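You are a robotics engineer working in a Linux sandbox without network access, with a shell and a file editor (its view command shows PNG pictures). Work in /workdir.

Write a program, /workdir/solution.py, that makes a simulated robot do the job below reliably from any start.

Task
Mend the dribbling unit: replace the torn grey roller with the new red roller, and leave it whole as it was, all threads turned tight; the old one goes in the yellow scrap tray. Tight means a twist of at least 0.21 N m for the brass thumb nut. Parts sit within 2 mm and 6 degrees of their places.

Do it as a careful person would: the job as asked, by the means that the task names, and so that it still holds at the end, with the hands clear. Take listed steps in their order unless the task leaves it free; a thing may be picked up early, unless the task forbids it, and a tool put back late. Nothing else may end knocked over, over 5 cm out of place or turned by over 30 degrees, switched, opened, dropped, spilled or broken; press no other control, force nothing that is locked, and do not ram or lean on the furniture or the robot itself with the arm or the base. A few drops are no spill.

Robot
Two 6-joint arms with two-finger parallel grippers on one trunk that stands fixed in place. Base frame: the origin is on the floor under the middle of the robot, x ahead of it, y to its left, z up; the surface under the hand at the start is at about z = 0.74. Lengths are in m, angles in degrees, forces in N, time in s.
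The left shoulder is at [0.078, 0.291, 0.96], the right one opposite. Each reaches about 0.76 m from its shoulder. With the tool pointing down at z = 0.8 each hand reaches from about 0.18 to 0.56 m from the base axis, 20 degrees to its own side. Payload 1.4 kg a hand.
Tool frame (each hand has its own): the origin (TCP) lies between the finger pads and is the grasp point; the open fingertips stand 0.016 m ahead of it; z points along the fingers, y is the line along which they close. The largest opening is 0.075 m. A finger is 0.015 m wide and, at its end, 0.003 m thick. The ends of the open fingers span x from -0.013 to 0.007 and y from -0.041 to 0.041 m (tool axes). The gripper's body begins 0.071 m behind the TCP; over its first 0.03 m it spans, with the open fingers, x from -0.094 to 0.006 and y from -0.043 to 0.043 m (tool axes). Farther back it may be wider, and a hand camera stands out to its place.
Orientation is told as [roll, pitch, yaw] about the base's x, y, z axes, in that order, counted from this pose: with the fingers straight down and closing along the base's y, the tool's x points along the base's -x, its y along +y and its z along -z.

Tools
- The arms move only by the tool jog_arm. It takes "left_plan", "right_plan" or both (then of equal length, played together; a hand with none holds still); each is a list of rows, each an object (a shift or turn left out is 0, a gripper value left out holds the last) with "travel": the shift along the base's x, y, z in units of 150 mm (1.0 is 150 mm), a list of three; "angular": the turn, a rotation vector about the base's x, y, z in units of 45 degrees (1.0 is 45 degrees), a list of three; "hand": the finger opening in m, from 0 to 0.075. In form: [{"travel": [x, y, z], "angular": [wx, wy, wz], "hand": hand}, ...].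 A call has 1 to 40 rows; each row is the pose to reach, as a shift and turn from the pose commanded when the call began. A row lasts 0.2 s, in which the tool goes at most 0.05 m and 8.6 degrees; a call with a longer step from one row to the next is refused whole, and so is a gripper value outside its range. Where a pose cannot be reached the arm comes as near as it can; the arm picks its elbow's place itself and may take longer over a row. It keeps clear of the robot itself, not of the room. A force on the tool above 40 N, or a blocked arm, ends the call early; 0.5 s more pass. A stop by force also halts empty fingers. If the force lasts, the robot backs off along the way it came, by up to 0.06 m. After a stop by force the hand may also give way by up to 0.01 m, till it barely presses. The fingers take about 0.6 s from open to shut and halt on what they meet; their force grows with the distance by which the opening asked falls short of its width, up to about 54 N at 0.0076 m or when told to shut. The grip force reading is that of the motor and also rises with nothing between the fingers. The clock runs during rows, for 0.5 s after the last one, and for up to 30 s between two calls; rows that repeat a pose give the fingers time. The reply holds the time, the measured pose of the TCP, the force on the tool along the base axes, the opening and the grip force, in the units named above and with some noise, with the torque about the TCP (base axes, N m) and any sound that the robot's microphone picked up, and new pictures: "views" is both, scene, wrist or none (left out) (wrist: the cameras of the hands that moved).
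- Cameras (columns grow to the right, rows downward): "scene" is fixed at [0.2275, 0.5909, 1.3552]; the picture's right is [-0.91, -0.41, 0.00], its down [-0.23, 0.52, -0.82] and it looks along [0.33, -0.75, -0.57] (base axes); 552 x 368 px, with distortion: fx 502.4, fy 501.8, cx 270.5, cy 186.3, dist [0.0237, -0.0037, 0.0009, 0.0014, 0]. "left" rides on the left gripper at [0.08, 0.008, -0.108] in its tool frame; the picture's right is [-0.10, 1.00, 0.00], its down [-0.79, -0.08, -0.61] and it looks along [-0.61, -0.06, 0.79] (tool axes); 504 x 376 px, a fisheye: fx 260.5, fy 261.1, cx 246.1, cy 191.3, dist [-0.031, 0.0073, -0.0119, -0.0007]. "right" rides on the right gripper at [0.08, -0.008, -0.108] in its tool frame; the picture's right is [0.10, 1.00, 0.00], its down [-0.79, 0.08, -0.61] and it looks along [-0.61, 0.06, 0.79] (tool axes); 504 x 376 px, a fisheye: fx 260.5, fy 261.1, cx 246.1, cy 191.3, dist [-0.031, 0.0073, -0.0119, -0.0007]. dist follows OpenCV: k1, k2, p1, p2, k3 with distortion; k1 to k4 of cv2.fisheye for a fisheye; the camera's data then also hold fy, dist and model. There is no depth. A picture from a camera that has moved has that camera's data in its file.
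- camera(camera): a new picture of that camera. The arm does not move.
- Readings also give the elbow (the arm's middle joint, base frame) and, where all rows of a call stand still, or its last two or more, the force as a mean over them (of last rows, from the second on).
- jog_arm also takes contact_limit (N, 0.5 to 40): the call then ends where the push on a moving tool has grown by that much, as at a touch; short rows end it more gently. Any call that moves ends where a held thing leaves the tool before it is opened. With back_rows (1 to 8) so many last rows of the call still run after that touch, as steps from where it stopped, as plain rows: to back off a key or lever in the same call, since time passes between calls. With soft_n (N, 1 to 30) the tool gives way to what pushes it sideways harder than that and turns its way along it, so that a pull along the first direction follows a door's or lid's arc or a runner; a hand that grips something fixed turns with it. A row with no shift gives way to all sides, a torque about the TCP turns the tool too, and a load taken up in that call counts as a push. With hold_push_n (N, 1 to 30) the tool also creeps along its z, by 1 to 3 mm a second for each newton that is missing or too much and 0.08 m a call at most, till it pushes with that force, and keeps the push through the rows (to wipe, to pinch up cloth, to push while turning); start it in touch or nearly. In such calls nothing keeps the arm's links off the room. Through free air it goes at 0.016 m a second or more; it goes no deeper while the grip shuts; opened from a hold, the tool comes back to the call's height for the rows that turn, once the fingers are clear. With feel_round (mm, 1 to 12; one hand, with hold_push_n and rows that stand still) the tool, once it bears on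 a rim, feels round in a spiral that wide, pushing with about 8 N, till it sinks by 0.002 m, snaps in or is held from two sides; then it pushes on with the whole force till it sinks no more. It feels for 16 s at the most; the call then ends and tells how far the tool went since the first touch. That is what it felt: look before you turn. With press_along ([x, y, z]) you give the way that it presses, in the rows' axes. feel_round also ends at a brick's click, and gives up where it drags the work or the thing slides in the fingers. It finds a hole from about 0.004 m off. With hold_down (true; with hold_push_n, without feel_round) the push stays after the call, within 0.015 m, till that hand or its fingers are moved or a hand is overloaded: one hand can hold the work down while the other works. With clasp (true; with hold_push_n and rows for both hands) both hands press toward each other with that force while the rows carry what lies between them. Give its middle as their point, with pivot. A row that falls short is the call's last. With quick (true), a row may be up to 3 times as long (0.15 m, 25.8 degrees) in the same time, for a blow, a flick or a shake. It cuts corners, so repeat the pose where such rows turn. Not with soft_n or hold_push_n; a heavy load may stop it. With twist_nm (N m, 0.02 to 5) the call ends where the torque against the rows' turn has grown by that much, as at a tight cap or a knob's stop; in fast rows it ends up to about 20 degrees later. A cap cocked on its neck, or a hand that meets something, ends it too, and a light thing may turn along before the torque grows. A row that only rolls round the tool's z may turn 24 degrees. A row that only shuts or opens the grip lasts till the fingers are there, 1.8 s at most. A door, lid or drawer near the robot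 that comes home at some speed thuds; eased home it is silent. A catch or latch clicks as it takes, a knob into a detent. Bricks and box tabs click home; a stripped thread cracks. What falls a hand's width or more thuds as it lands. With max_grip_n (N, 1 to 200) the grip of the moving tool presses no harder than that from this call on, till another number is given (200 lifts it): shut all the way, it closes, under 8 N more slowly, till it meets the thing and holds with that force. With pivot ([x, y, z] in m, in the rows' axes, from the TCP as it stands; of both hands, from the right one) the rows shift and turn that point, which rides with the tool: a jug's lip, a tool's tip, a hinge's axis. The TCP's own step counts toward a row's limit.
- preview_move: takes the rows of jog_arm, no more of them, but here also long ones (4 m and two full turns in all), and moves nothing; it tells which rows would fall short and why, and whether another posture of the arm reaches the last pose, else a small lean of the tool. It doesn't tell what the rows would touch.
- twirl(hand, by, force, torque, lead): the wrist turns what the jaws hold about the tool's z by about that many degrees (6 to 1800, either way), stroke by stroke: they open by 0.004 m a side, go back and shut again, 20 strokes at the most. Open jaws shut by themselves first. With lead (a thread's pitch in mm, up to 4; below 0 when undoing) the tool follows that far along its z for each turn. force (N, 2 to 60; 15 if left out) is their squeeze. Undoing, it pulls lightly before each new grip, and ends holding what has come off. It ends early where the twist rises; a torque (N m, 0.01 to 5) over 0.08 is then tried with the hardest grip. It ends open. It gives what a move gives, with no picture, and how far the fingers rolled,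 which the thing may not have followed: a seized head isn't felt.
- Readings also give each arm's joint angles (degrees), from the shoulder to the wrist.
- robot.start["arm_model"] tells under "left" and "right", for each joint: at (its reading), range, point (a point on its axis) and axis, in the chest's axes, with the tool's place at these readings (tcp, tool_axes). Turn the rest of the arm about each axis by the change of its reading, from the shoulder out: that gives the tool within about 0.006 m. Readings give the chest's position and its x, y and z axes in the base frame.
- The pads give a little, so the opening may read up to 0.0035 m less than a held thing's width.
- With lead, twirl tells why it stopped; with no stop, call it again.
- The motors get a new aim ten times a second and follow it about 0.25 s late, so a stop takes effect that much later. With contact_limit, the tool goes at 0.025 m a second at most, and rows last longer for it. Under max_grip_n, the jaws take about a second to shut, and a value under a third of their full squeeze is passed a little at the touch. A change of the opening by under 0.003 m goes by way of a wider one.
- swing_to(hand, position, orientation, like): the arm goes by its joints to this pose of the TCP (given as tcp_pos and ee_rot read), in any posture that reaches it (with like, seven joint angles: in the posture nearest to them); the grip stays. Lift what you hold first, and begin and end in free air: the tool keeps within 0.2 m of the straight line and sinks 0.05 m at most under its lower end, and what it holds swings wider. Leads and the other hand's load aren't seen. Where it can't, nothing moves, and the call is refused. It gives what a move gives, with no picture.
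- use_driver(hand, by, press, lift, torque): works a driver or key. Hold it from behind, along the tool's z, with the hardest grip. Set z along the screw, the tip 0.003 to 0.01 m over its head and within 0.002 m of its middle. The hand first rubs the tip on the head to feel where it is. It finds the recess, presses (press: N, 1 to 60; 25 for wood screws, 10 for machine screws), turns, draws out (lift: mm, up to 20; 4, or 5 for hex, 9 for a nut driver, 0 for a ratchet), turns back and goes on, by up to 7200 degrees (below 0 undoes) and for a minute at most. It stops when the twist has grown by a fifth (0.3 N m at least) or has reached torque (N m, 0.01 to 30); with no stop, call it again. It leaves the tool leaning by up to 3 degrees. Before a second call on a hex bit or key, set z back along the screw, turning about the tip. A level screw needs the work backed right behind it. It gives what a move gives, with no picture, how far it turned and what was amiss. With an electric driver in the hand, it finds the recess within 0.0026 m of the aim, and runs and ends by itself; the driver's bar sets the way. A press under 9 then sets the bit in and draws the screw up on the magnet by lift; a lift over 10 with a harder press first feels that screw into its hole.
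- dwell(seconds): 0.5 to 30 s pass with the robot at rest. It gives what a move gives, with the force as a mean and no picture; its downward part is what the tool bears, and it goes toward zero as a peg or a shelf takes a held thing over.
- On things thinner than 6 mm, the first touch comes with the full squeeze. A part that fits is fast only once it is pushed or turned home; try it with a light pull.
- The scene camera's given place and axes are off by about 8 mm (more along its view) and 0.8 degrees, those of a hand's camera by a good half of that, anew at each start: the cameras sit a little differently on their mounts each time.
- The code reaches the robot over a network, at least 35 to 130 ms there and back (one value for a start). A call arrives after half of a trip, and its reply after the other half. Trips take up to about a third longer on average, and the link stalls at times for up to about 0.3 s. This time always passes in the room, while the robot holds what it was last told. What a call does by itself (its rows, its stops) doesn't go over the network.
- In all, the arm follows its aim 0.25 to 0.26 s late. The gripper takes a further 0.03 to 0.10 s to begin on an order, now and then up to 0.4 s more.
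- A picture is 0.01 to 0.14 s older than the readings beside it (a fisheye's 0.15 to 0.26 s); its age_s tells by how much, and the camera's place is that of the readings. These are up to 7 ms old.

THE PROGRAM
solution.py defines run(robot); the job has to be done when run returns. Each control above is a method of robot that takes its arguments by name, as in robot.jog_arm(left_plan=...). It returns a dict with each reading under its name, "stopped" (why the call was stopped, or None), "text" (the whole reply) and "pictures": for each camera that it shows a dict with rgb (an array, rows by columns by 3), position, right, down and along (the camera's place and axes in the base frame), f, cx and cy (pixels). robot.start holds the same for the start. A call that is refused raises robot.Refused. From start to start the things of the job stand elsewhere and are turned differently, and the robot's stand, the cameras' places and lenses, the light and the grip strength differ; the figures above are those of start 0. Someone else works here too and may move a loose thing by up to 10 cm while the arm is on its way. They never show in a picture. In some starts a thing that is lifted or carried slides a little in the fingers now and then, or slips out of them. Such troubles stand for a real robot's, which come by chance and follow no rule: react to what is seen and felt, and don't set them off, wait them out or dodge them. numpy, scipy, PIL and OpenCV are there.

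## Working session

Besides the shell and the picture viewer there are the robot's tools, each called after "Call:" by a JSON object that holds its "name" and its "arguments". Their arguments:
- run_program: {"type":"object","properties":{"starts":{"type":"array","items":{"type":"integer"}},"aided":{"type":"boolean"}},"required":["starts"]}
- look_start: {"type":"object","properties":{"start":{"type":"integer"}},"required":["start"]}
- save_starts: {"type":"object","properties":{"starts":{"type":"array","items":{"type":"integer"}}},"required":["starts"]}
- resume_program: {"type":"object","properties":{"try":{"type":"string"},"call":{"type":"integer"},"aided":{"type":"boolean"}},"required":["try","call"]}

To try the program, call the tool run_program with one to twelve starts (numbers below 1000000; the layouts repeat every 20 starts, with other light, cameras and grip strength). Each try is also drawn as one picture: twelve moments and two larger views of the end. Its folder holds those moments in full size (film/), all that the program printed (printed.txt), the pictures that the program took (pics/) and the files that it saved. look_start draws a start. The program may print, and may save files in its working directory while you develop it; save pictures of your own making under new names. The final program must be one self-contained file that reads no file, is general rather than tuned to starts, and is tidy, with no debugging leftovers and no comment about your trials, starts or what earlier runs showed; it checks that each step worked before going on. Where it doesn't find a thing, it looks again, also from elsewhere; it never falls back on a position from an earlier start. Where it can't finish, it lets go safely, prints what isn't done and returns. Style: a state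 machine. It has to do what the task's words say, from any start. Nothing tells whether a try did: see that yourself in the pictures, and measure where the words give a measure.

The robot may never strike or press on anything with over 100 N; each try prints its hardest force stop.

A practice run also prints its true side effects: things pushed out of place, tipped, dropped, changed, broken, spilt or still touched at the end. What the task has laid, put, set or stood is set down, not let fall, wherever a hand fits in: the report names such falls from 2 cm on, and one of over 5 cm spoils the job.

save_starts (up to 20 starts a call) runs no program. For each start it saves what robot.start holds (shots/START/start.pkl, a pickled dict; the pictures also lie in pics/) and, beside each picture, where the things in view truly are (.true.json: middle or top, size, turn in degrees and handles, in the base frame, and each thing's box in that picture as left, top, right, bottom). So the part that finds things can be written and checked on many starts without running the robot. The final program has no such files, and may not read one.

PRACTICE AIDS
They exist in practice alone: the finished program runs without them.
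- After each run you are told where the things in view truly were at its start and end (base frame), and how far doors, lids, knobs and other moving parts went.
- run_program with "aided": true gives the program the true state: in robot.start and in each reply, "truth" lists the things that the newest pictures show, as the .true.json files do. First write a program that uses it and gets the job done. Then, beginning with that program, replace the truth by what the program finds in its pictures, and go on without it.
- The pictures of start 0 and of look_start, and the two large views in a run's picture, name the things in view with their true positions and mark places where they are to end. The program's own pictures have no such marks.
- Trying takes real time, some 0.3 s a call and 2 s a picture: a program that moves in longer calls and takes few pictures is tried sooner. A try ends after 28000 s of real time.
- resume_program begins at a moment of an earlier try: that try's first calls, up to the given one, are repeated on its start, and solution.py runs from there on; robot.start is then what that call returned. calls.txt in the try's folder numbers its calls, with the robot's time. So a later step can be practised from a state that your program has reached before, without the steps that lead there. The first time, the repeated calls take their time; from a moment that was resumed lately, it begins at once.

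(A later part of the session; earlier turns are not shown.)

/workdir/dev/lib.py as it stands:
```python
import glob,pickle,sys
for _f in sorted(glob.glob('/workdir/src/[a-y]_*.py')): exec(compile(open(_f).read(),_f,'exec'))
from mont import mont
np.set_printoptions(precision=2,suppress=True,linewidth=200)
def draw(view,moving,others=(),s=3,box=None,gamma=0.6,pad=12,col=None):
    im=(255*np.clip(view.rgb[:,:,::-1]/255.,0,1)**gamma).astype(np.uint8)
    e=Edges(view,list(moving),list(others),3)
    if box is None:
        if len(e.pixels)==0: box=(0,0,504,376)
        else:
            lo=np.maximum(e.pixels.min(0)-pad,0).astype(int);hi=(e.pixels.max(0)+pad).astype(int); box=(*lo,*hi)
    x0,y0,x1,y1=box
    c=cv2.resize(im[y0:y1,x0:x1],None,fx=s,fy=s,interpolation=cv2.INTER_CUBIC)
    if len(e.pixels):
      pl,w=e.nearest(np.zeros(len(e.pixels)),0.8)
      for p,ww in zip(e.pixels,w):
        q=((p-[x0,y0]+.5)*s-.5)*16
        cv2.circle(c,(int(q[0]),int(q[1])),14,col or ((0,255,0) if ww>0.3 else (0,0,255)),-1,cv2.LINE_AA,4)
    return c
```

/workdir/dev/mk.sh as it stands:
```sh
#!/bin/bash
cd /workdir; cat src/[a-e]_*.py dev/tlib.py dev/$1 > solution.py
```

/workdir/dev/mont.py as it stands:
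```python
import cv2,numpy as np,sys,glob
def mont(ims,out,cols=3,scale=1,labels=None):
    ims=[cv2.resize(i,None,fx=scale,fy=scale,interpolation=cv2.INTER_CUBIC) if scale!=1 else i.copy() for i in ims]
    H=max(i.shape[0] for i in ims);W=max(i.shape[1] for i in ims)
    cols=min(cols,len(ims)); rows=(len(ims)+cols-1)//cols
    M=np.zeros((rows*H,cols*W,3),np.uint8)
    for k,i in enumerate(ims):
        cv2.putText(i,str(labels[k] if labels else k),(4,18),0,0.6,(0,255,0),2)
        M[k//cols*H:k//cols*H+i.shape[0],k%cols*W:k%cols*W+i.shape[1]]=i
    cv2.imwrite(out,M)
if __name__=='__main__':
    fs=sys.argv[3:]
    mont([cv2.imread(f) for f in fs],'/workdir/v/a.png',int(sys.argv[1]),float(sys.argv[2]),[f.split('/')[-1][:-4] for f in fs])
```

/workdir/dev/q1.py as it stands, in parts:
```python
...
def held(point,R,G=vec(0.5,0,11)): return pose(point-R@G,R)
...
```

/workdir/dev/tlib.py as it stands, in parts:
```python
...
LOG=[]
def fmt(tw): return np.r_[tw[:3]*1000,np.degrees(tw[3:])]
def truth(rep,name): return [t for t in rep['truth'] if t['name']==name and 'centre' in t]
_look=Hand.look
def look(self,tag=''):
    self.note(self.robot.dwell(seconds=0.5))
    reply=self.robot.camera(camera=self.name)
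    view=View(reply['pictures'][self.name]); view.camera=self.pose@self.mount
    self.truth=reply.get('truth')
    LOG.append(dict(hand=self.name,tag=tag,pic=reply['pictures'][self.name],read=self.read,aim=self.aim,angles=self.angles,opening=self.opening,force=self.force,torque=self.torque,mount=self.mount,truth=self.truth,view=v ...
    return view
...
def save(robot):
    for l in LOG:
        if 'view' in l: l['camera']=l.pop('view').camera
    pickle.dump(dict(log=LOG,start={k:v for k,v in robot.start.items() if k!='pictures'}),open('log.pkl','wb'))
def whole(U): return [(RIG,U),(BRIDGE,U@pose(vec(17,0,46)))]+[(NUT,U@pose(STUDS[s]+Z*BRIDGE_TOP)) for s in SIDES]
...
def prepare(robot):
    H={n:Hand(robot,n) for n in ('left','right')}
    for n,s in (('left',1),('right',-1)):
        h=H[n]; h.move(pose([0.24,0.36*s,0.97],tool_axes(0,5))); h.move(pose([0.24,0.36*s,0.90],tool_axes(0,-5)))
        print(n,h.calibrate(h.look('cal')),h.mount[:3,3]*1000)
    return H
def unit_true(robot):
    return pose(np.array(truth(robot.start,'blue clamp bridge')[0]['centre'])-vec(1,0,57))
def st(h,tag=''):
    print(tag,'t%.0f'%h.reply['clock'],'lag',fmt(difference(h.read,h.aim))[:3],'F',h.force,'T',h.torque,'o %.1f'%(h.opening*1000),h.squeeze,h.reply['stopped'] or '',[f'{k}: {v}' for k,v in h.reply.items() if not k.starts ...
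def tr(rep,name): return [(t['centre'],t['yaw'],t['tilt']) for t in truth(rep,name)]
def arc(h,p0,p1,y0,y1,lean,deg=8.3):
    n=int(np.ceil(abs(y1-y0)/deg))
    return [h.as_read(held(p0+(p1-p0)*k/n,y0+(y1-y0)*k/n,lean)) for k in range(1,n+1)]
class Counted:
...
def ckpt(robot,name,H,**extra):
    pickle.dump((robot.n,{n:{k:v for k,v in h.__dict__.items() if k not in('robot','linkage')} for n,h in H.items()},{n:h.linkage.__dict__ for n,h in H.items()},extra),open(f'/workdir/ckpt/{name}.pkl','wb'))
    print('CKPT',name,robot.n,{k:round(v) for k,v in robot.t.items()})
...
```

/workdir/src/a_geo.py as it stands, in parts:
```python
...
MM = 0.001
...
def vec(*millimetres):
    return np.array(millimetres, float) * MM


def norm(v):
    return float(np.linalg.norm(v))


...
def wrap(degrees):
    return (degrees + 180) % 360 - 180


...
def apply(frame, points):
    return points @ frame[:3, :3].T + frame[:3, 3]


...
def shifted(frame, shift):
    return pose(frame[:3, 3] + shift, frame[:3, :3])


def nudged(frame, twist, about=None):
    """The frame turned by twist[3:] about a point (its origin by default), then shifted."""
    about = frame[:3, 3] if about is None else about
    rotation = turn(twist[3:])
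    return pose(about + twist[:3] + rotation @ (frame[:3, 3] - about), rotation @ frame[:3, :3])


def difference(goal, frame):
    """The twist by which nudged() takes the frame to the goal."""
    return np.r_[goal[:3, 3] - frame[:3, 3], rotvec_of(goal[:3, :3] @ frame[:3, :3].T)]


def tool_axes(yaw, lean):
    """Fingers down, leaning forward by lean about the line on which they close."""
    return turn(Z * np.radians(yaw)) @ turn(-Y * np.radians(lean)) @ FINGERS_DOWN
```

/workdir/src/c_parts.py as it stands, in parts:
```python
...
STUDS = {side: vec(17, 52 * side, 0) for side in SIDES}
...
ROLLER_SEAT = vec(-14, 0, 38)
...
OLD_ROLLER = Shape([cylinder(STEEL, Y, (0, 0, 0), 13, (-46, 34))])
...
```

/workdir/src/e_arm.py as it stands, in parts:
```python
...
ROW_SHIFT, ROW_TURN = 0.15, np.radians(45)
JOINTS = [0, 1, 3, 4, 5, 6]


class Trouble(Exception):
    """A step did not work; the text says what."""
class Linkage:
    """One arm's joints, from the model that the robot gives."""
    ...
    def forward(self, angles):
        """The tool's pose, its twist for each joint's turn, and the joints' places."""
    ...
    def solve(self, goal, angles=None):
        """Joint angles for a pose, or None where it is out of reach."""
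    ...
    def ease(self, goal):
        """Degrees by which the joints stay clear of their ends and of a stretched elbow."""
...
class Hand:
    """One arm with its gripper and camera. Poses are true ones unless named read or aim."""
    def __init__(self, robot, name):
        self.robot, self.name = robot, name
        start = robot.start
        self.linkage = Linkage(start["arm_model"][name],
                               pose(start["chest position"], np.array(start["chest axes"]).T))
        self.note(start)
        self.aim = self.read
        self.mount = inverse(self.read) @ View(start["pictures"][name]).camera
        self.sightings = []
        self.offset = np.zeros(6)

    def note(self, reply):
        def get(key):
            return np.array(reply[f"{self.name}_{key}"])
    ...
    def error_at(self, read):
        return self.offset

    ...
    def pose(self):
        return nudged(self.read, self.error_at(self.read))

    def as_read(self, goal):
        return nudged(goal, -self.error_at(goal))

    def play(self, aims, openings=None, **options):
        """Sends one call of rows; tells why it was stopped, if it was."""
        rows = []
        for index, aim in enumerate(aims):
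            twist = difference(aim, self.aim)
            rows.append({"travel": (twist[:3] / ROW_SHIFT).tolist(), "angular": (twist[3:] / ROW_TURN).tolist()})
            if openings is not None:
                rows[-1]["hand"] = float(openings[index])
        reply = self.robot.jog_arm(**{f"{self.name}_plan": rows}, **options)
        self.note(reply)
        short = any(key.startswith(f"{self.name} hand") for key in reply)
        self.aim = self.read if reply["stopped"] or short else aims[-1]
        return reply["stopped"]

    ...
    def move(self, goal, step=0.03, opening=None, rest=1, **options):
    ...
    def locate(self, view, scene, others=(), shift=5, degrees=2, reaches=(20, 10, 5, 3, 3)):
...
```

View /workdir/v/a.png

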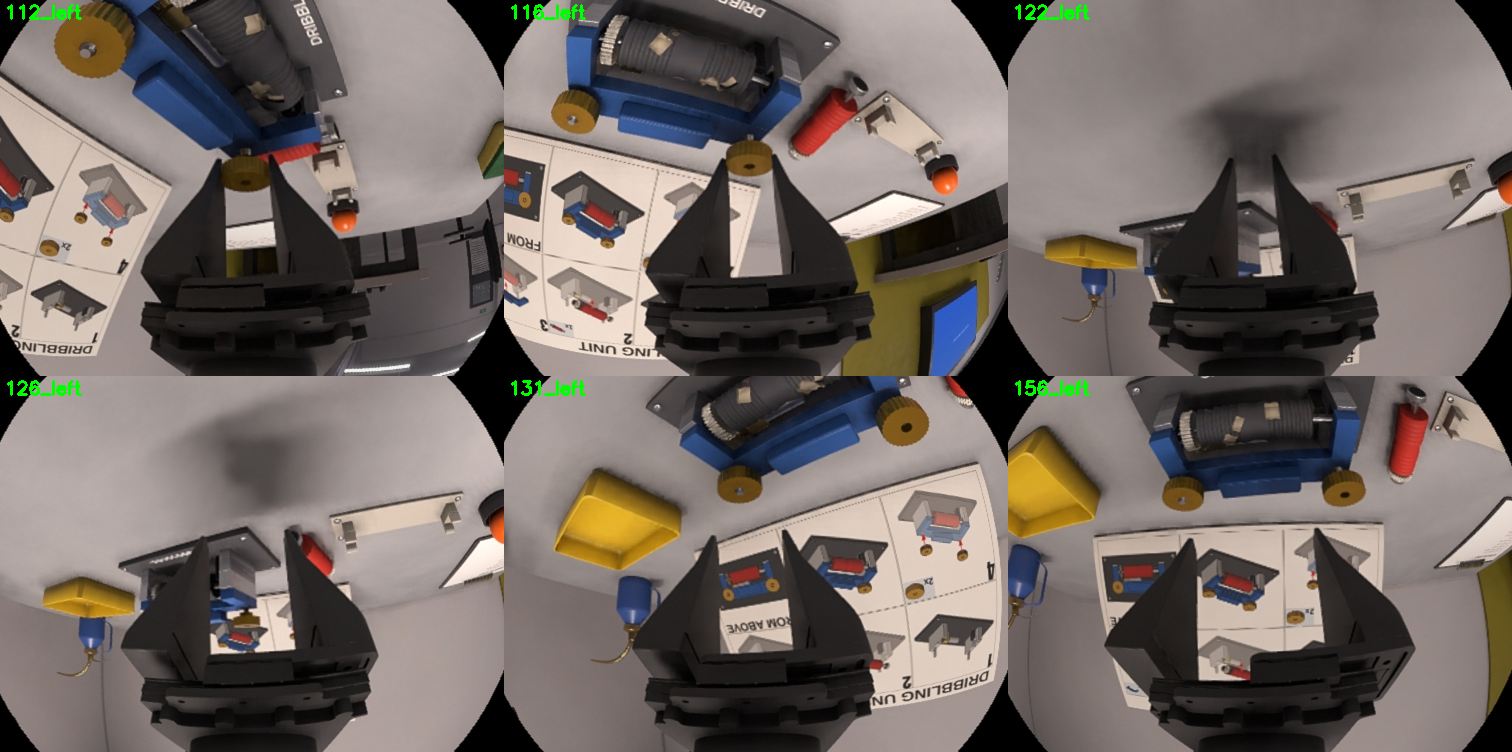

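```bash
cd /workdir; cat > dev/p9.py <<'EOF'
def run(robot):
    H={n:Hand(robot,n) for n in ('left','right')}
    h=H['right']; h.move(pose([0.24,-0.36,0.97],tool_axes(0,5)))
    h=H['left']
    def prev(goals):
        rows=[]
        for g in goals:
            t=difference(g,h.aim); rows.append({"travel":(t[:3]/ROW_SHIFT).tolist(),"angular":(t[3:]/ROW_TURN).tolist()})
        t=time.time(); r=robot.preview_move(left_plan=rows); return r,time.time()-t
    for c in ([0.507,-0.002,0.8055],[0.557,0.048,0.8055],[0.507,0.202,0.8055]):
      c=np.array(c)
      for lean in (30,38):
        for sgn in (1,-1):
            ys=[-30+sgn*5*k for k in range(0,24)]
            G=[held(c+Z*0.1,-30,lean)]+[held(c,y,lean) for y in ys]
            r,t=prev(G)
            print(c,lean,sgn,'%.1f'%t,list(r.keys())[:6]); print(r['text'][:500])
            for i,(y,g) in enumerate(zip(ys,G[1:])):
                a=h.linkage.solve(g); e=h.linkage.ease(g)
                if -90<e<22: print('   row',i+2,y,'%.0f'%e,np.degrees(a))
EOF
dev/mk.sh p9.py
```

```text
(no output)
```

Call:
{"name": "run_program", "arguments": {"starts": [2], "aided": true}}

```text
start 2: the program ran to its end; ended at 8 s after 13 calls; force stops 0; side effects: none; picture: runs/011_start2/film.png
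truly, at the start (base frame, m): new red roller middle [0.512, 0.177, 0.753], turned 9.0 degrees; blue clamp bridge middle [0.491, 0.05, 0.797], turned -90.0 degrees; brass thumb nut middle [0.507, 0.102, 0.803], turned -90.0 degrees; brass thumb nut middle [0.507, -0.002, 0.803], turned -90.0 degrees; torn grey roller middle [0.476, 0.05, 0.778], turned -90.0 degrees; yellow scrap tray top [0.5, -0.21, 0.744], turned -90.0 degrees; sponge middle [0.24, 0.27, 0.756]; yellow scrap tray middle [0.5, -0.21, 0.757], turned -90.0 degrees; orange ball middle [0.49, 0.4, 0.765], turned -90.0 degrees
truly, at the end (base frame, m): new red roller middle [0.512, 0.177, 0.753], turned 9.0 degrees; blue clamp bridge middle [0.491, 0.05, 0.797], turned -90.0 degrees; brass thumb nut middle [0.507, 0.102, 0.803], turned -90.0 degrees; brass thumb nut middle [0.507, -0.002, 0.803], turned -90.0 degrees; torn grey roller middle [0.476, 0.05, 0.778], turned -90.0 degrees; yellow scrap tray top [0.5, -0.21, 0.744], turned -90.0 degrees; sponge middle [0.24, 0.27, 0.756]; yellow scrap tray middle [0.5, -0.21, 0.757], turned -90.0 degrees; orange ball middle [0.49, 0.4, 0.765], turned -90.0 degrees
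m this posture; short by 0.001 m and 4.0 degrees; no clear posture reaches the last pose from here; it does with the tool turned by [-2.0, -24.0, -18.0] degrees about the base axes)
   row 15 35 18 [ 34.01  63.63  47.73  53.00 125.08  64.04]
   row 16 40 8 [ 34.23  68.32  38.28  61.41 126.33  70.28]
   row 17 45 -10 [ 34.39  77.59  19.55  74.68 127.23  76.62]
[  0.56   0.05   0.81] 38 -1 0.4 ['stopped', 'text', 'left hand would fall short', 'truth', 'pictures']
left hand would fall short: row 17, 18, 19, 20, 21, 22, 23, 24, 25 (row 17: the arm can't take that pose from this posture; short by 0.003 m and 5.0 degrees; no clear posture reaches the last pose from here; it does with the tool turned by [-2.0, -27.0, 13.0] degrees about the base axes)
   row 14 -90 16 [ 19.69  64.64  45.72  54.90  54.57 -65.58]
   row 15 -95 5 [ 19.49  69.80  35.31  63.83  53.40 -71.85]
[  0.51   0.20   0.81] 30 1 0.3 ['stopped', 'text', 'every row is in reach', 'truth', 'pictures']
every row is in reach
   row 24 80 18 [ 18.58  51.44  68.33  65.15 119.62  99.87]
   row 25 85 13 [ 18.47  53.52  64.54  69.60 119.09 105.46]
[  0.51   0.20   0.81] 30 -1 0.3 ['stopped', 'text', 'left hand would fall short', 'truth', 'pictures']
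left hand would fall short: row 21, 22, 23, 24, 25 (row 21: joint 6 at its end (1 is at the shoulder); short by 0.001 m and 4.0 degrees; no clear posture reaches the last pose from here)
   row 17 -105 18 [  6.15  51.54  68.16  65.38  60.39 -100.19]
   row 18 -110 12 [  6.26  53.63  64.37  69.82  60.94 -105.77]
   row 19 -115 7 [  6.41  55.78  60.44  74.21  61.71 -111.23]
   row 20 -120 1 [  6.59  58.01  56.37  78.54  62.68 -116.56]
[  0.51   0.20   0.81] 38 1 0.3 ['stopped', 'text', 'every row is in reach', 'truth', 'pictures']
every row is in reach
   row 23 75 20 [ 21.62  51.62  70.05  63.47 127.70  98.36]
   row 24 80 14 [ 21.49  54.54  64.72  69.58 127.10 104.45]
   row 25 85 8 [ 21.30  57.64  59.04  75.68 126.22 110.35]
[  0.51   0.20   0.81] 38 -1 0.3 ['stopped', 'text', 'left hand would fall short', 'truth', 'pictures']
left hand would fall short: row 20, 21, 22, 23, 24, 25 (row 20: joint 6 at its end (1 is at the shoulder); short by 0.002 m and 3.0 degrees; no clear posture reaches the last pose from here)
   row 16 -100 19 [  3.12  51.77  69.81  63.78  52.32 -98.72]
   row 17 -105 13 [  3.24  54.69  64.46  69.89  52.93 -104.80]
   row 18 -110 7 [  3.44  57.80  58.77  75.99  53.83 -110.68]
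   row 19 -115 2 [  3.69  61.13  52.62  82.11  55.00 -116.34]
```

```bash
cd /workdir; cat runs/011_start2/printed.txt | cut -c1-170 | grep -v "^\[.*stopped" | head -60
```

```text
left hand would fall short: row 18, 19, 20, 21, 22, 23, 24, 25 (row 18: the arm can't take that pose from this posture; short by 0.001 m and 5.0 degrees; no clear posture
   row 14 30 18 [ 39.01  62.41  47.84  58.07 117.82  66.10]
   row 15 35 12 [ 39.16  65.59  41.51  63.94 118.74  71.86]
   row 16 40 3 [ 39.27  69.88  32.97  71.02 119.42  77.65]
left hand would fall short: row 20, 21, 22, 23, 24, 25 (row 20: the arm can't take that pose from this posture; short by 0.003 m and 6.0 degrees; no clear posture reaches
   row 15 -95 21 [ 29.18  60.74  51.17  54.79  62.85 -62.60]
   row 16 -100 16 [ 29.00  63.53  45.62  60.21  61.78 -68.32]
   row 17 -105 9 [ 28.87  67.03  38.66  66.44  60.95 -74.10]
   row 18 -110 -2 [ 28.77  72.12  28.48  74.37  60.38 -79.90]
left hand would fall short: row 18, 19, 20, 21, 22, 23, 24, 25 (row 18: the arm can't take that pose from this posture; short by 0.001 m and 4.0 degrees; no clear posture
   row 15 35 19 [ 41.72  62.82  48.95  58.06 126.80  73.32]
   row 16 40 9 [ 41.85  67.60  39.43  66.64 127.54  79.69]
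   row 17 45 -7 [ 41.92  76.00  22.60  78.99 127.93  86.08]
left hand would fall short: row 20, 21, 22, 23, 24, 25 (row 20: the arm can't take that pose from this posture; short by 0.002 m and 5.0 degrees; no clear posture reaches
   row 17 -105 16 [ 26.30  64.47  45.69  61.15  52.86 -75.78]
   row 18 -110 5 [ 26.19  69.99  34.69  70.50  52.25 -82.16]
left hand would fall short: row 18, 19, 20, 21, 22, 23, 24, 25 (row 18: the arm can't take that pose from this posture; short by 0.003 m and 7.0 degrees; no clear posture
   row 13 25 18 [ 31.17  62.74  47.66  51.78 114.53  52.25]
   row 14 30 12 [ 31.41  65.51  42.08  56.97 116.03  57.81]
   row 15 35 5 [ 31.62  69.20  34.64  63.26 117.31  63.46]
   row 16 40 -9 [ 31.78  75.88  21.11  72.78 118.35  69.18]
left hand would fall short: row 16, 17, 18, 19, 20, 21, 22, 23, 24, 25 (row 16: the arm can't take that pose from this posture; short by 0.002 m and 5.0 degrees; no clear
   row 11 -75 21 [ 22.81  61.03  51.14  48.35  66.72 -48.14]
   row 12 -80 16 [ 22.54  63.35  46.43  52.96  65.06 -53.63]
   row 13 -85 11 [ 22.30  66.29  40.51  58.37  63.61 -59.21]
   row 14 -90 2 [ 22.11  70.34  32.35  65.06  62.40 -64.88]
left hand would fall short: row 18, 19, 20, 21, 22, 23, 24, 25 (row 18: the arm can't take that pose from this posture; short by 0.001 m and 4.0 degrees; no clear posture
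   row 15 35 18 [ 34.01  63.63  47.73  53.00 125.08  64.04]
   row 16 40 8 [ 34.23  68.32  38.28  61.41 126.33  70.28]
   row 17 45 -10 [ 34.39  77.59  19.55  74.68 127.23  76.62]
left hand would fall short: row 17, 18, 19, 20, 21, 22, 23, 24, 25 (row 17: the arm can't take that pose from this posture; short by 0.003 m and 5.0 degrees; no clear pos
   row 14 -90 16 [ 19.69  64.64  45.72  54.90  54.57 -65.58]
   row 15 -95 5 [ 19.49  69.80  35.31  63.83  53.40 -71.85]
every row is in reach
   row 24 80 18 [ 18.58  51.44  68.33  65.15 119.62  99.87]
   row 25 85 13 [ 18.47  53.52  64.54  69.60 119.09 105.46]
left hand would fall short: row 21, 22, 23, 24, 25 (row 21: joint 6 at its end (1 is at the shoulder); short by 0.001 m and 4.0 degrees; no clear posture reaches the last
   row 17 -105 18 [  6.15  51.54  68.16  65.38  60.39 -100.19]
   row 18 -110 12 [  6.26  53.63  64.37  69.82  60.94 -105.77]
   row 19 -115 7 [  6.41  55.78  60.44  74.21  61.71 -111.23]
   row 20 -120 1 [  6.59  58.01  56.37  78.54  62.68 -116.56]
every row is in reach
   row 23 75 20 [ 21.62  51.62  70.05  63.47 127.70  98.36]
   row 24 80 14 [ 21.49  54.54  64.72  69.58 127.10 104.45]
   row 25 85 8 [ 21.30  57.64  59.04  75.68 126.22 110.35]
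left hand would fall short: row 20, 21, 22, 23, 24, 25 (row 20: joint 6 at its end (1 is at the shoulder); short by 0.002 m and 3.0 degrees; no clear posture reaches the 
   row 16 -100 19 [  3.12  51.77  69.81  63.78  52.32 -98.72]
   row 17 -105 13 [  3.24  54.69  64.46  69.89  52.93 -104.80]
   row 18 -110 7 [  3.44  57.80  58.77  75.99  53.83 -110.68]
   row 19 -115 2 [  3.69  61.13  52.62  82.11  55.00 -116.34]
```

```bash
cd /workdir/dev; cat p4.py | head -50; cat > q2.py <<'EOF'
from lib import *
for run in ('006_start2','006_start6','006_start7'):
    D=pickle.load(open(f'/workdir/runs/{run}/log.pkl','rb')); S=D['start']
    chest=pose(S["chest position"], np.array(S["chest axes"]).T)
    L={n:Linkage(S['arm_model'][n],chest) for n in ('left','right')}
    prev={}
    print(run)
    for l in D['log'][:26]:
        k=L[l['hand']]; qa=k.solve(l['aim'],l['angles']); qr=k.solve(l['read'],l['angles'])
        if qa is None or qr is None: continue
        d=np.degrees(qa-prev.get(l['hand'],qa)); prev[l['hand']]=qa
        print(l['hand'][0],l['tag'][:8].ljust(8),'lag',np.degrees(qr-qa),'move',d.round(0), 'qread-q',np.degrees(qr-l['angles']).round(1))
EOF
python3 q2.py | head -60
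```

```text
def run(robot):
    t0=time.time(); H=prepare(robot); U=unit_true(robot); rng=np.random.default_rng(1)
    for n,s in (('left',1),('right',-1)):
        h=H[n]; base=h.linkage.points[0]; d=U[:3,3]-base; rad=np.degrees(np.arctan2(d[1],d[0]))
        if n=='right' and np.hypot(*d[:2])>0.6: continue
        k=0
        while k<24:
            g=held(apply(U,vec(rng.uniform(-40,20),rng.uniform(-60,60),rng.uniform(90,130))),rad+rng.uniform(-55,55),rng.uniform(20,35))
            if k==0: g=held(apply(U,vec(-30,0,130)),rad,25)
            if h.linkage.ease(g)<3:
                if k==0: k=1
                continue
            k+=1
            h.move(g); e0=fmt(difference(h.read,h.aim)); v=h.look()
            f=h.locate(v,whole(U),[(OLD_ROLLER,U@pose(ROLLER_SEAT))],*((8,3,(40,24,12,6,3,3)) if k<3 else ()))
            LOG[-1].update(true=h.pose,match=f.match)
            print(n,fmt(h.offset),round(f.match,2),e0)
        for j in range(6):
            g=nudged(g,np.r_[rng.normal(size=3)*0.003+[0,0,0.002],0,0,0]); h.move(g); out=[]
            for i in range(6):
                out.append(norm(difference(h.as_read(g),h.read)[:3])*1000); h.settle(g,0.3*MM,1)
            print(np.array(out))
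        h.move(pose([0.24,0.36*s,0.97],tool_axes(0,5)))
    save(robot); print(time.time()-t0)
006_start2
l cal      lag [ 0.07  0.26 -0.21 -0.01 -0.18 -0.13] move [0. 0. 0. 0. 0. 0.] qread-q [ 0.   0.1 -0.  -0.   0.   0.1]
r cal      lag [-0.27 -0.27  0.12  0.15 -0.37 -0.47] move [0. 0. 0. 0. 0. 0.] qread-q [ 0.  -0.1  0.  -0.   0.   0.1]
l          lag [ 0.08 -0.13 -0.36  0.77 -0.34  0.6 ] move [ 46.  34. -39. -24.  -0.  16.] qread-q [ 0.  0. -0.  0. -0. -0.]
l          lag [ 0.08 -0.43  0.19 -0.34 -0.16  0.61] move [-5.  4. -2.  1. -0. -2.] qread-q [ 0.   0.1 -0.1  0.  -0.  -0. ]
l          lag [ 0.06 -0.46  0.53 -0.73 -0.41 -0.15] move [ 4.  6. -9.  2. 12. 28.] qread-q [-0.   0.   0.1 -0.1  0.   0.1]
l          lag [-0.03 -0.41  0.49 -0.98  0.59  0.47] move [  2.   3.  -7.   5. -25. -57.] qread-q [ 0.  -0.   0.  -0.1  0.   0. ]
l          lag [ 0.02 -0.46  0.54 -0.83 -0.46 -0.67] move [ 5. -1.  3. -2. 41. 83.] qread-q [ 0.  -0.1  0.1 -0.1  0.   0.1]
l          lag [-0.09 -0.21  0.3  -0.7   0.31  0.52] move [-14.  -7.  14. -12. -52. -93.] qread-q [-0.  -0.  -0.1  0.   0.1 -0. ]
l          lag [ 0.05 -0.37  0.51 -0.79 -0.37 -0.62] move [ 14.   4. -11.   6.  41.  72.] qread-q [-0.   0.1 -0.1  0.1  0.  -0. ]
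l          lag [ 0.09 -0.62  0.84 -0.85  0.4   0.35] move [ -4.  15. -28.  18. -18. -35.] qread-q [-0.1  0.   0.1 -0.1 -0.1  0. ]
l          lag [0.06 0.13 0.14 0.37 0.73 0.59] move [-13. -25.  46. -28. -19. -31.] qread-q [ 0.1  0.1  0.  -0.   0.1  0.1]
l          lag [-0.16 -0.47  0.28 -0.4   0.36  0.15] move [ 5.  4. -8.  6. -3. -8.] qread-q [ 0.   0.   0.  -0.1 -0.   0. ]
l          lag [-0.06 -0.13 -0.11 -0.2  -0.61 -0.58] move [ 2.  4. -3.  3. 33. 68.] qread-q [ 0.   0.  -0.1  0.  -0.1 -0. ]
l          lag [ 0.15  0.13  0.4  -0.1  -0.32 -0.36] move [  3. -11.  11.  -0.   6.  10.] qread-q [-0.  -0.   0.  -0.1  0.  -0. ]
l          lag [ 0.13 -0.16 -0.15  0.75 -0.35  0.4 ] move [10.  9. -9. -7.  1. -9.] qread-q [ 0.   0.1  0.   0.  -0.1 -0. ]
l          lag [ 0.02  0.1   0.19 -0.49 -0.44 -0.31] move [-1. -1.  2.  2.  4.  8.] qread-q [ 0.   0.1 -0.  -0.1 -0.   0. ]
l          lag [-0.04  0.18  0.13 -0.26  0.34  0.3 ] move [ -8.  -6.   6.  -1. -26. -44.] qread-q [-0.1  0.1 -0.1  0.  -0.1 -0.1]
l          lag [ 0.02  0.13  0.08 -0.55 -0.27 -0.37] move [ 4. -5.  8. -4. 24. 41.] qread-q [-0.   0.   0.1  0.  -0.  -0.1]
l          lag [ 0.01 -0.47  0.52 -0.8   0.62  0.54] move [ -5.  13. -20.   7. -37. -63.] qread-q [-0.  -0.1  0.  -0.  -0.  -0. ]
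l          lag [-0.06  0.49 -0.56  0.85 -0.49 -0.63] move [-3. -9. 19. -7.  9. 12.] qread-q [ 0.   0.1 -0.1  0.1 -0.   0.1]
l          lag [ 0.03 -0.44  0.47 -0.62  0.71  0.43] move [  4.  23. -43.  30. -11. -35.] qread-q [ 0.1  0.  -0.   0.1  0.1  0. ]
l          lag [-0.12  0.69 -0.41  0.61 -0.57 -0.3 ] move [  4. -16.  29. -30.  13.  44.] qread-q [-0.   0.1 -0.  -0.  -0.  -0. ]
l          lag [ 0.1   0.35 -0.25 -0.24 -0.49 -0.33] move [-2. -3.  3. -1. 14. 22.] qread-q [-0.  -0.  -0.1 -0.  -0.1 -0. ]
l          lag [-0.05  0.04 -0.47  0.16 -0.5  -0.22] move [  1.   9. -13.  23.  12.  42.] qread-q [-0.   0.1 -0.2  0.1 -0.1  0. ]
l          lag [0.1  0.19 0.07 0.51 0.51 0.59] move [  6.  -2.   5. -14.  -3. -21.] qread-q [-0.  -0.   0.1 -0.1  0.  -0. ]
l          lag [ 0.02  0.42 -0.17  0.3   0.19  0.53] move [ -4.  -6.   7.  -2.  -8. -14.] qread-q [ 0.  -0.   0.  -0.1 -0.1 -0. ]
006_start6
l cal      lag [ 0.14 -0.04 -0.03  0.68 -0.34 -0.25] move [0. 0. 0. 0. 0. 0.] qread-q [-0.   0.1 -0.1  0.  -0.   0.1]
r cal      lag [-0.09 -0.19 -0.09  0.41 -0.44 -0.49] move [0. 0. 0. 0. 0. 0.] qread-q [ 0.   0.  -0.  -0.   0.1 -0. ]
l          lag [ 0.05 -0.31  0.07 -0.48 -0.48  0.6 ] move [ 55.  48. -64. -14.  -0.  16.] qread-q [-0.   0.  -0.1  0.1  0.  -0. ]
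l          lag [ 0.1  -0.44  0.31 -0.55  0.41 -0.25] move [-5.  4. -2.  4. -1.  5.] qread-q [-0.   0.1 -0.2  0.1  0.1 -0. ]
l          lag [-0.03 -0.37  0.41 -0.66 -0.65 -0.56] move [  4.  11. -21.   9.  12.  28.] qread-q [ 0.   0.1 -0.1  0.  -0.  -0. ]
l          lag [ 0.13 -0.08  0.09 -0.31  0.82  0.78] move [ -6. -13.  29. -26. -34. -67.] qread-q [-0.1  0.1 -0.1  0.1  0.  -0.1]
l          lag [-0.17 -0.08  0.91 -0.16 -0.05  0.07] move [-2. -8. 10. -3.  5.  8.] qread-q [ 0.   0.1 -0.1  0.1 -0.  -0.1]
l          lag [-0.1  -0.95  1.58 -1.16  0.14 -0.04] move [  3.   9. -19.  15.  -6.  -9.] qread-q [-0.1  0.1 -0.1  0.1 -0.  -0. ]
l          lag [-0.14 -1.46  3.09 -2.48 -0.77 -1.15] move [  2.   7. -12.  12.  33.  67.] qread-q [-0.   0.   0.  -0.1 -0.   0.1]
l          lag [ 0.02 -0.32  1.28 -0.56 -0.63 -0.94] move [  4. -16.  24. -12.   8.  11.] qread-q [ 0.   0.1 -0.  -0.1 -0.  -0. ]
l          lag [ 0.12 -1.2   1.94 -0.55 -0.64 -0.01] move [  8.  12. -17.  -5.   1. -11.] qread-q [-0.1  0.  -0.2  0.1  0.   0. ]
l          lag [ 0.04 -0.49  1.62 -1.44 -0.62 -1.07] move [-2. -2.  3.  2.  3.  8.] qread-q [ 0.   0.1 -0.2  0.1  0.1 -0. ]
l          lag [-0.14 -0.3   1.22 -1.23 -0.02 -0.1 ] move [ -7.  -9.  14.  -8. -25. -43.] qread-q [-0.1 -0.  -0.   0.  -0.  -0.1]
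l          lag [-0.12 -0.82  1.35 -1.41 -0.74 -1.25] move [ 4. -2.  4.  5. 24. 43.] qread-q [-0.   0.1 -0.1  0.1 -0.   0. ]
l          lag [-0.04 -0.73  1.04 -0.83  0.18  0.08] move [ -6.  13. -20.   0. -37. -64.] qread-q [-0.   0.1 -0.1  0.1  0.   0. ]
l          lag [-0.02 -0.26  1.18 -0.15 -0.74 -0.92] move [ -2. -10.  20.  -2.   9.  13.] qread-q [-0.   0.1 -0.  -0.  -0.1 -0.1]
l          lag [-0.13 -1.29  2.17 -1.55 -1.03 -1.19] move [  6.  11. -23.   5.   3.   7.] qread-q [-0. -0.  0.  0. -0. -0.]
l          lag [-0.14 -0.57  1.89 -0.9  -0.76 -1.16] move [-2. -6. 10. -3. 12. 22.] qread-q [-0.  0. -0.  0. -0. -0.]
l          lag [-0.12 -2.15  3.9  -2.98 -0.58 -1.11] move [  1.  13. -21.  25.  11.  41.] qread-q [-0.1  0.   0.1 -0.  -0.1 -0.1]
l          lag [-0.09 -0.73  2.15 -0.84 -0.63 -0.15] move [  6.  -3.   8. -18.   1. -21.] qread-q [-0.   0.1 -0.  -0.  -0.  -0. ]
l          lag [-0.02 -0.74  1.75 -1.3   0.18  0.05] move [ -4.  -9.  15.  -6.  -9. -13.] qread-q [-0.1 -0.1  0.1 -0.1  0.   0. ]
l          lag [-0.21  0.01  0.7  -0.99 -0.11 -0.09] move [-10.  -4.   5.  -1. -19. -38.] qread-q [-0.1  0.2 -0.2  0.1  0.1 -0. ]
l          lag [-0.05 -1.93  3.51 -2.32  0.12 -0.08] move [  8.  22. -37.  19.  -0.  -1.] qread-q [-0.1 -0.  -0.1  0.1 -0.1 -0.1]
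l          lag [-0.12 -0.67  1.85 -1.91 -0.74 -1.35] move [  0. -22.  35. -15.  26.  49.] qread-q [-0.   0.   0.   0.   0.  -0.1]
l          lag [-0.1  -1.22  1.93 -1.42  0.17  0.12] move [ -3.   6. -10.   2.  -7. -11.] qread-q [-0.1  0.2 -0.2  0.2 -0.1 -0. ]
006_start7
l cal      lag [-0.01 -0.   -0.16  0.26 -0.35 -0.4 ] move [0. 0. 0. 0. 0. 0.] qread-q [-0.   0.1 -0.1  0.  -0.  -0.1]
r cal      lag [-0.25 -0.23 -0.11  0.59 -0.58 -0.84] move [0. 0. 0. 0. 0. 0.] qread-q [ 0.   0.  -0.  -0.  -0.1 -0. ]
l          lag [ 0.07 -0.36  0.2   0.36 -0.2   0.45] move [ 38.  38. -47. -22.  -1.  15.] qread-q [ 0. -0.  0. -0.  0. -0.]
l          lag [-0.11 -0.41  0.52 -0.73  0.02 -0.32] move [-6.  6. -5.  4. -1.  1.] qread-q [-0.  -0.   0.1 -0.1 -0.   0. ]
l          lag [-0.04 -0.54  0.55 -0.82 -0.5  -0.34] move [  5.   6. -10.   3.  12.  29.] qread-q [ 0. -0. -0.  0.  0.  0.]
l          lag [-0.03 -0.22  0.05 -0.35  0.51  0.64] move [  2.   1.  -3.   1. -24. -58.] qread-q [ 0.   0.1 -0.2  0.1  0.   0.1]Exception ignored on flushing sys.stdout:
BrokenPipeError: [Errno 32] Broken pipe
```

```bash
cd /workdir; python3 - <<'EOF'
s=open('src/e_arm.py').read()
a=s.index('    def play(self'); b=s.index('    def look(self')
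new='''    def play(self, goals, openings=None, **options):
        """Sends one call of rows, each joint led by its friction; tells why it was stopped, if it was."""
        rows, angles, target, lead = [], self.angles, self.target, self.lead
        angles = self.linkage.solve(target, angles)
        for index, goal in enumerate(goals):
            target = self.as_read(goal)
            after = None if angles is None else self.linkage.solve(target, angles)
            if after is None:
                raise Trouble(f"the {self.name} hand cannot reach {goal[:3, 3].round(3)}")
            lead, angles = np.clip(lead + 1.5 * (after - angles), -FRICTION, FRICTION), after
            aim = self.linkage.forward(angles + lead)[0]
            twist = difference(aim, self.aim)
            rows.append({"travel": (twist[:3] / ROW_SHIFT).tolist(), "angular": (twist[3:] / ROW_TURN).tolist()})
            if openings is not None:
                rows[-1]["hand"] = float(openings[index])
        reply = self.robot.jog_arm(**{f"{self.name}_plan": rows}, **options)
        self.note(reply)
        if reply["stopped"] or any(key.startswith(f"{self.name} hand") for key in reply):
            self.aim, self.target, self.lead = self.read, self.read, 0 * lead
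        else:
            self.aim, self.target, self.lead = aim, target, lead
        return reply["stopped"]

    @property
    def goal(self):
        return nudged(self.target, self.error_at(self.target))

    def line(self, start, end, step=0.03, degrees=6.5):
        twist = difference(end, start)
        count = int(np.ceil(max(norm(twist[:3]) / step, np.degrees(norm(twist[3:])) / degrees, 1)))
        return [nudged(start, twist * (index + 1) / count) for index in range(count)]

    def move(self, goal, step=0.03, opening=None, rest=1, **options):
        goals = self.line(self.goal, goal, step)
        goals += goals[-1:] * rest
        for first in range(0, len(goals), 40):
            part = goals[first:first + 40]
            stopped = self.play(part, None if opening is None else [opening] * len(part), **options)
            if stopped:
                return stopped
        return None

    def grip(self, opening, rows=2, **options):
        self.play([self.goal] * rows, [opening] * rows, **options)

'''
s=s[:a]+new+s[b:]
s=s.replace("        self.aim = self.read\n        self.mount","        self.aim, self.target, self.lead = self.read, self.read, np.zeros(6)\n        self.mount")
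s=s.replace("JOINTS = [0, 1, 3, 4, 5, 6]\n","JOINTS = [0, 1, 3, 4, 5, 6]\nFRICTION = np.radians([0.05, 0.4, 0.45, 0.7, 0.45, 0.5])\n")
open('src/e_arm.py','w').write(s)
s=open('dev/tlib.py').read()
s=s.replace("return [h.as_read(held(p0+(p1-p0)*k/n,y0+(y1-y0)*k/n,lean)) for k in range(1,n+1)]","return [held(p0+(p1-p0)*k/n,y0+(y1-y0)*k/n,lean) for k in range(1,n+1)]")
s=s.replace("fmt(difference(h.read,h.aim))[:3]","fmt(difference(h.read,h.target))")
s+='''
CALLS=[]
_play=Hand.play
def play(self,goals,openings=None,**o):
    r=_play(self,goals,openings,**o)
    CALLS.append(dict(hand=self.name,n=len(goals),target=self.target,aim=self.aim,lead=self.lead,read=self.read,force=self.force,torque=self.torque,opening=self.opening,squeeze=self.squeeze,clock=self.reply['clock'],truth=self.reply.get('truth'),text=self.reply['text'],offset=self.offset))
    return r
Hand.play=play
'''
s=s.replace("dict(log=LOG,","dict(log=LOG,calls=CALLS,")
open('dev/tlib.py','w').write(s)
EOF
cd dev; cat > q3.py <<'EOF'
from lib import *
for run in ('006_start2','006_start7'):
    D=pickle.load(open(f'/workdir/runs/{run}/log.pkl','rb')); S=D['start']
    chest=pose(S["chest position"], np.array(S["chest axes"]).T)
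    L={n:Linkage(S['arm_model'][n],chest) for n in ('left','right')}
    E=np.array([difference(L[l['hand']].forward(l['angles'])[0],l['read']) for l in D['log']])
    print(E.mean(0)*1000,E.std(0)*1000)
EOF
python3 q3.py
```

```text
[-0.1   0.12  0.09  0.24 -0.13  0.25] [0.26 0.26 0.29 0.85 0.94 0.79]
[-0.03  0.02  0.03  0.06 -0.02 -0.06] [0.25 0.25 0.29 0.67 1.05 0.9 ]
```

```bash
cd /workdir; cat > dev/p10.py <<'EOF'
def nuts(h): return [(t['centre'],t['yaw'],t['tilt']) for t in truth(h.reply,'brass thumb nut')]
def near(h,c): return min(truth(h.reply,'brass thumb nut'),key=lambda t:norm(np.array(t['centre'])-c))
def window(h,c,lean,span=124):
    ok=[y for y in range(-150,151,2) if h.linkage.ease(h.as_read(held(c,y,lean)))>16]
    d=c-h.linkage.points[0]; rad=np.degrees(np.arctan2(d[1],d[0]))
    mid=np.clip(rad,ok[0]+span/2,ok[-1]-span/2) if ok[-1]-ok[0]>span else (ok[0]+ok[-1])/2
    half=min(span,ok[-1]-ok[0])/2
    return mid-half,mid+half
def unscrew(h,U,side,scene,old,back_deg):
    lean=30; c=apply(U,STUDS[side]+Z*0.0655); y0,y1=window(h,c,lean); print('window',y0,y1)
    h.move(held(c+Z*0.04,(y0+y1)/2,lean),opening=0.0375); f=h.locate(h.look(),scene,old,8,3,(40,24,12,6,3,3)); print(f.match,fmt(h.offset))
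    h.move(held(c+Z*0.018,y0,lean)); f=h.locate(h.look(),scene,old); print(f.match,fmt(h.offset))
    h.move(held(c,y0,lean),step=0.008); st(h,'down')
    total=0; last=near(h,c)['yaw']; est=0
    for k in range(30):
        A=arc(h,c,c,y0,y1,lean,15)
        h.play([A[0] if 0 else held(c,y0,lean)]+A,[0.018]*(1+len(A)),quick=True); st(h,'turn%d'%k); T=near(h,c)
        step=(T['yaw']-last)%360; total+=step; last=T['yaw']; est+=y1-y0
        print('     ',T['centre'],T['tilt'],'turns %.2f est %.2f'%(total/360,est/360),step)
        if h.reply['stopped']: raise Trouble('stopped')
        c[2]=U[2,3]+0.0655+min(est/360,6)*MM
        if est>6.1*360:
            z=h.read[2,3]; h.move(held(c+Z*0.012,y1,lean),step=0.004); st(h,'pull'); print((h.read[2,3]-z)*1000,near(h,c)['centre'])
            if h.read[2,3]-z>0.006: break
            h.move(held(c,y1,lean),step=0.004)
        B=arc(h,c,c,y1,y0,lean,back_deg)
        h.play([held(c,y1,lean)]+B,[0.0375]*(1+len(B)),quick=True); st(h,'back'); T=near(h,c)
        step=wrap(T['yaw']-last); total+=step; last=T['yaw']
        if step: print('      moved back',step)
    h.move(held(c+Z*0.035,y1,lean),step=0.006); st(h,'lift'); print(nuts(h)); h.look('nut in hand')
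def put(h,g,opening,press=0.004):
    h.move(shifted(g,Z*0.1)); h.move(shifted(g,Z*0.015)); h.move(shifted(g,-Z*press),step=0.005); st(h,'put'); h.grip(opening); 
    h.move(shifted(g,Z*0.05)); h.look('put'); print(h.truth); h.move(shifted(g,Z*0.11))
def run(robot):
  robot=Counted(robot)
  try:
    H=prepare(robot); U=unit_true(robot); h=H['left']; old=[(OLD_ROLLER,U@pose(ROLLER_SEAT))]; W=whole(U); o=U[:3,3]
    unscrew(h,U,1,W,old,10); put(h,held(o+vec(-110,40,9.5),-20,30),0.045)
    unscrew(h,U,-1,W[:3],old,14); put(h,held(o+vec(-110,-20,9.5),-20,30),0.045)
    b=apply(U,vec(17,0,64.5))
    h.move(held(b+Z*0.04,0,30),opening=0.07); f=h.locate(h.look('bridge'),W[:2],old); print(f.match,fmt(h.offset))
    ckpt(robot,'nutsoff%d'%(o[0]*100),H,U=U)
    h.move(held(b,0,30),step=0.01); st(h,'at rib'); h.grip(0.04); st(h,'gripped'); h.look('bridge gripped')
    for z in (6,12,20,40):
        h.move(held(b+Z*z*MM,0,30),step=0.004); st(h,'up'); print(truth(h.reply,'blue clamp bridge'))
    h.look('bridge in hand')
    put(h,held(o+vec(-130,-120,18.5),0,30),0.07)
    r=apply(U,ROLLER_SEAT)
    for y,l,dz in ((0,30,70),(-50,20,70),(30,30,60),(-90,25,45)):
        h.move(held(r+Z*dz*MM,y,l),opening=0.04); f=h.locate(h.look('roller in'),W[:1],old); print(f.match,fmt(h.offset))
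    g=held(r,-90,25,vec(0,0,8))
    h.move(g,step=0.01); st(h,'at roller'); h.grip(0.018); st(h,'gripped'); h.look('roller gripped')
    for z in (6,12,20,40):
        h.move(shifted(g,Z*z*MM),step=0.004); st(h,'up'); print(truth(h.reply,'torn grey roller'))
    h.look('roller in hand')
    put(h,held(o+vec(-190,40,13),-90,25,vec(0,0,8)),0.045)
    for p,y,l in (((-10,0,110),0,30),((0,-52,75),-20,30),((0,52,75),-20,30),((0,0,90),-90,25),((0,30,80),50,30),((10,0,90),-60,10),((20,-30,75),-90,35)):
        g=held(apply(U,vec(*p)),y,l)
        if h.linkage.ease(h.as_read(g))<5: continue
        h.move(g,opening=0.075); f=h.locate(h.look('bare'),W[:1]); print(f.match,fmt(h.offset))
    ckpt(robot,'bare%d'%(o[0]*100),H,U=U)
  finally:
    save(robot)
EOF
dev/mk.sh p10.py
```

```text
(no output)
```

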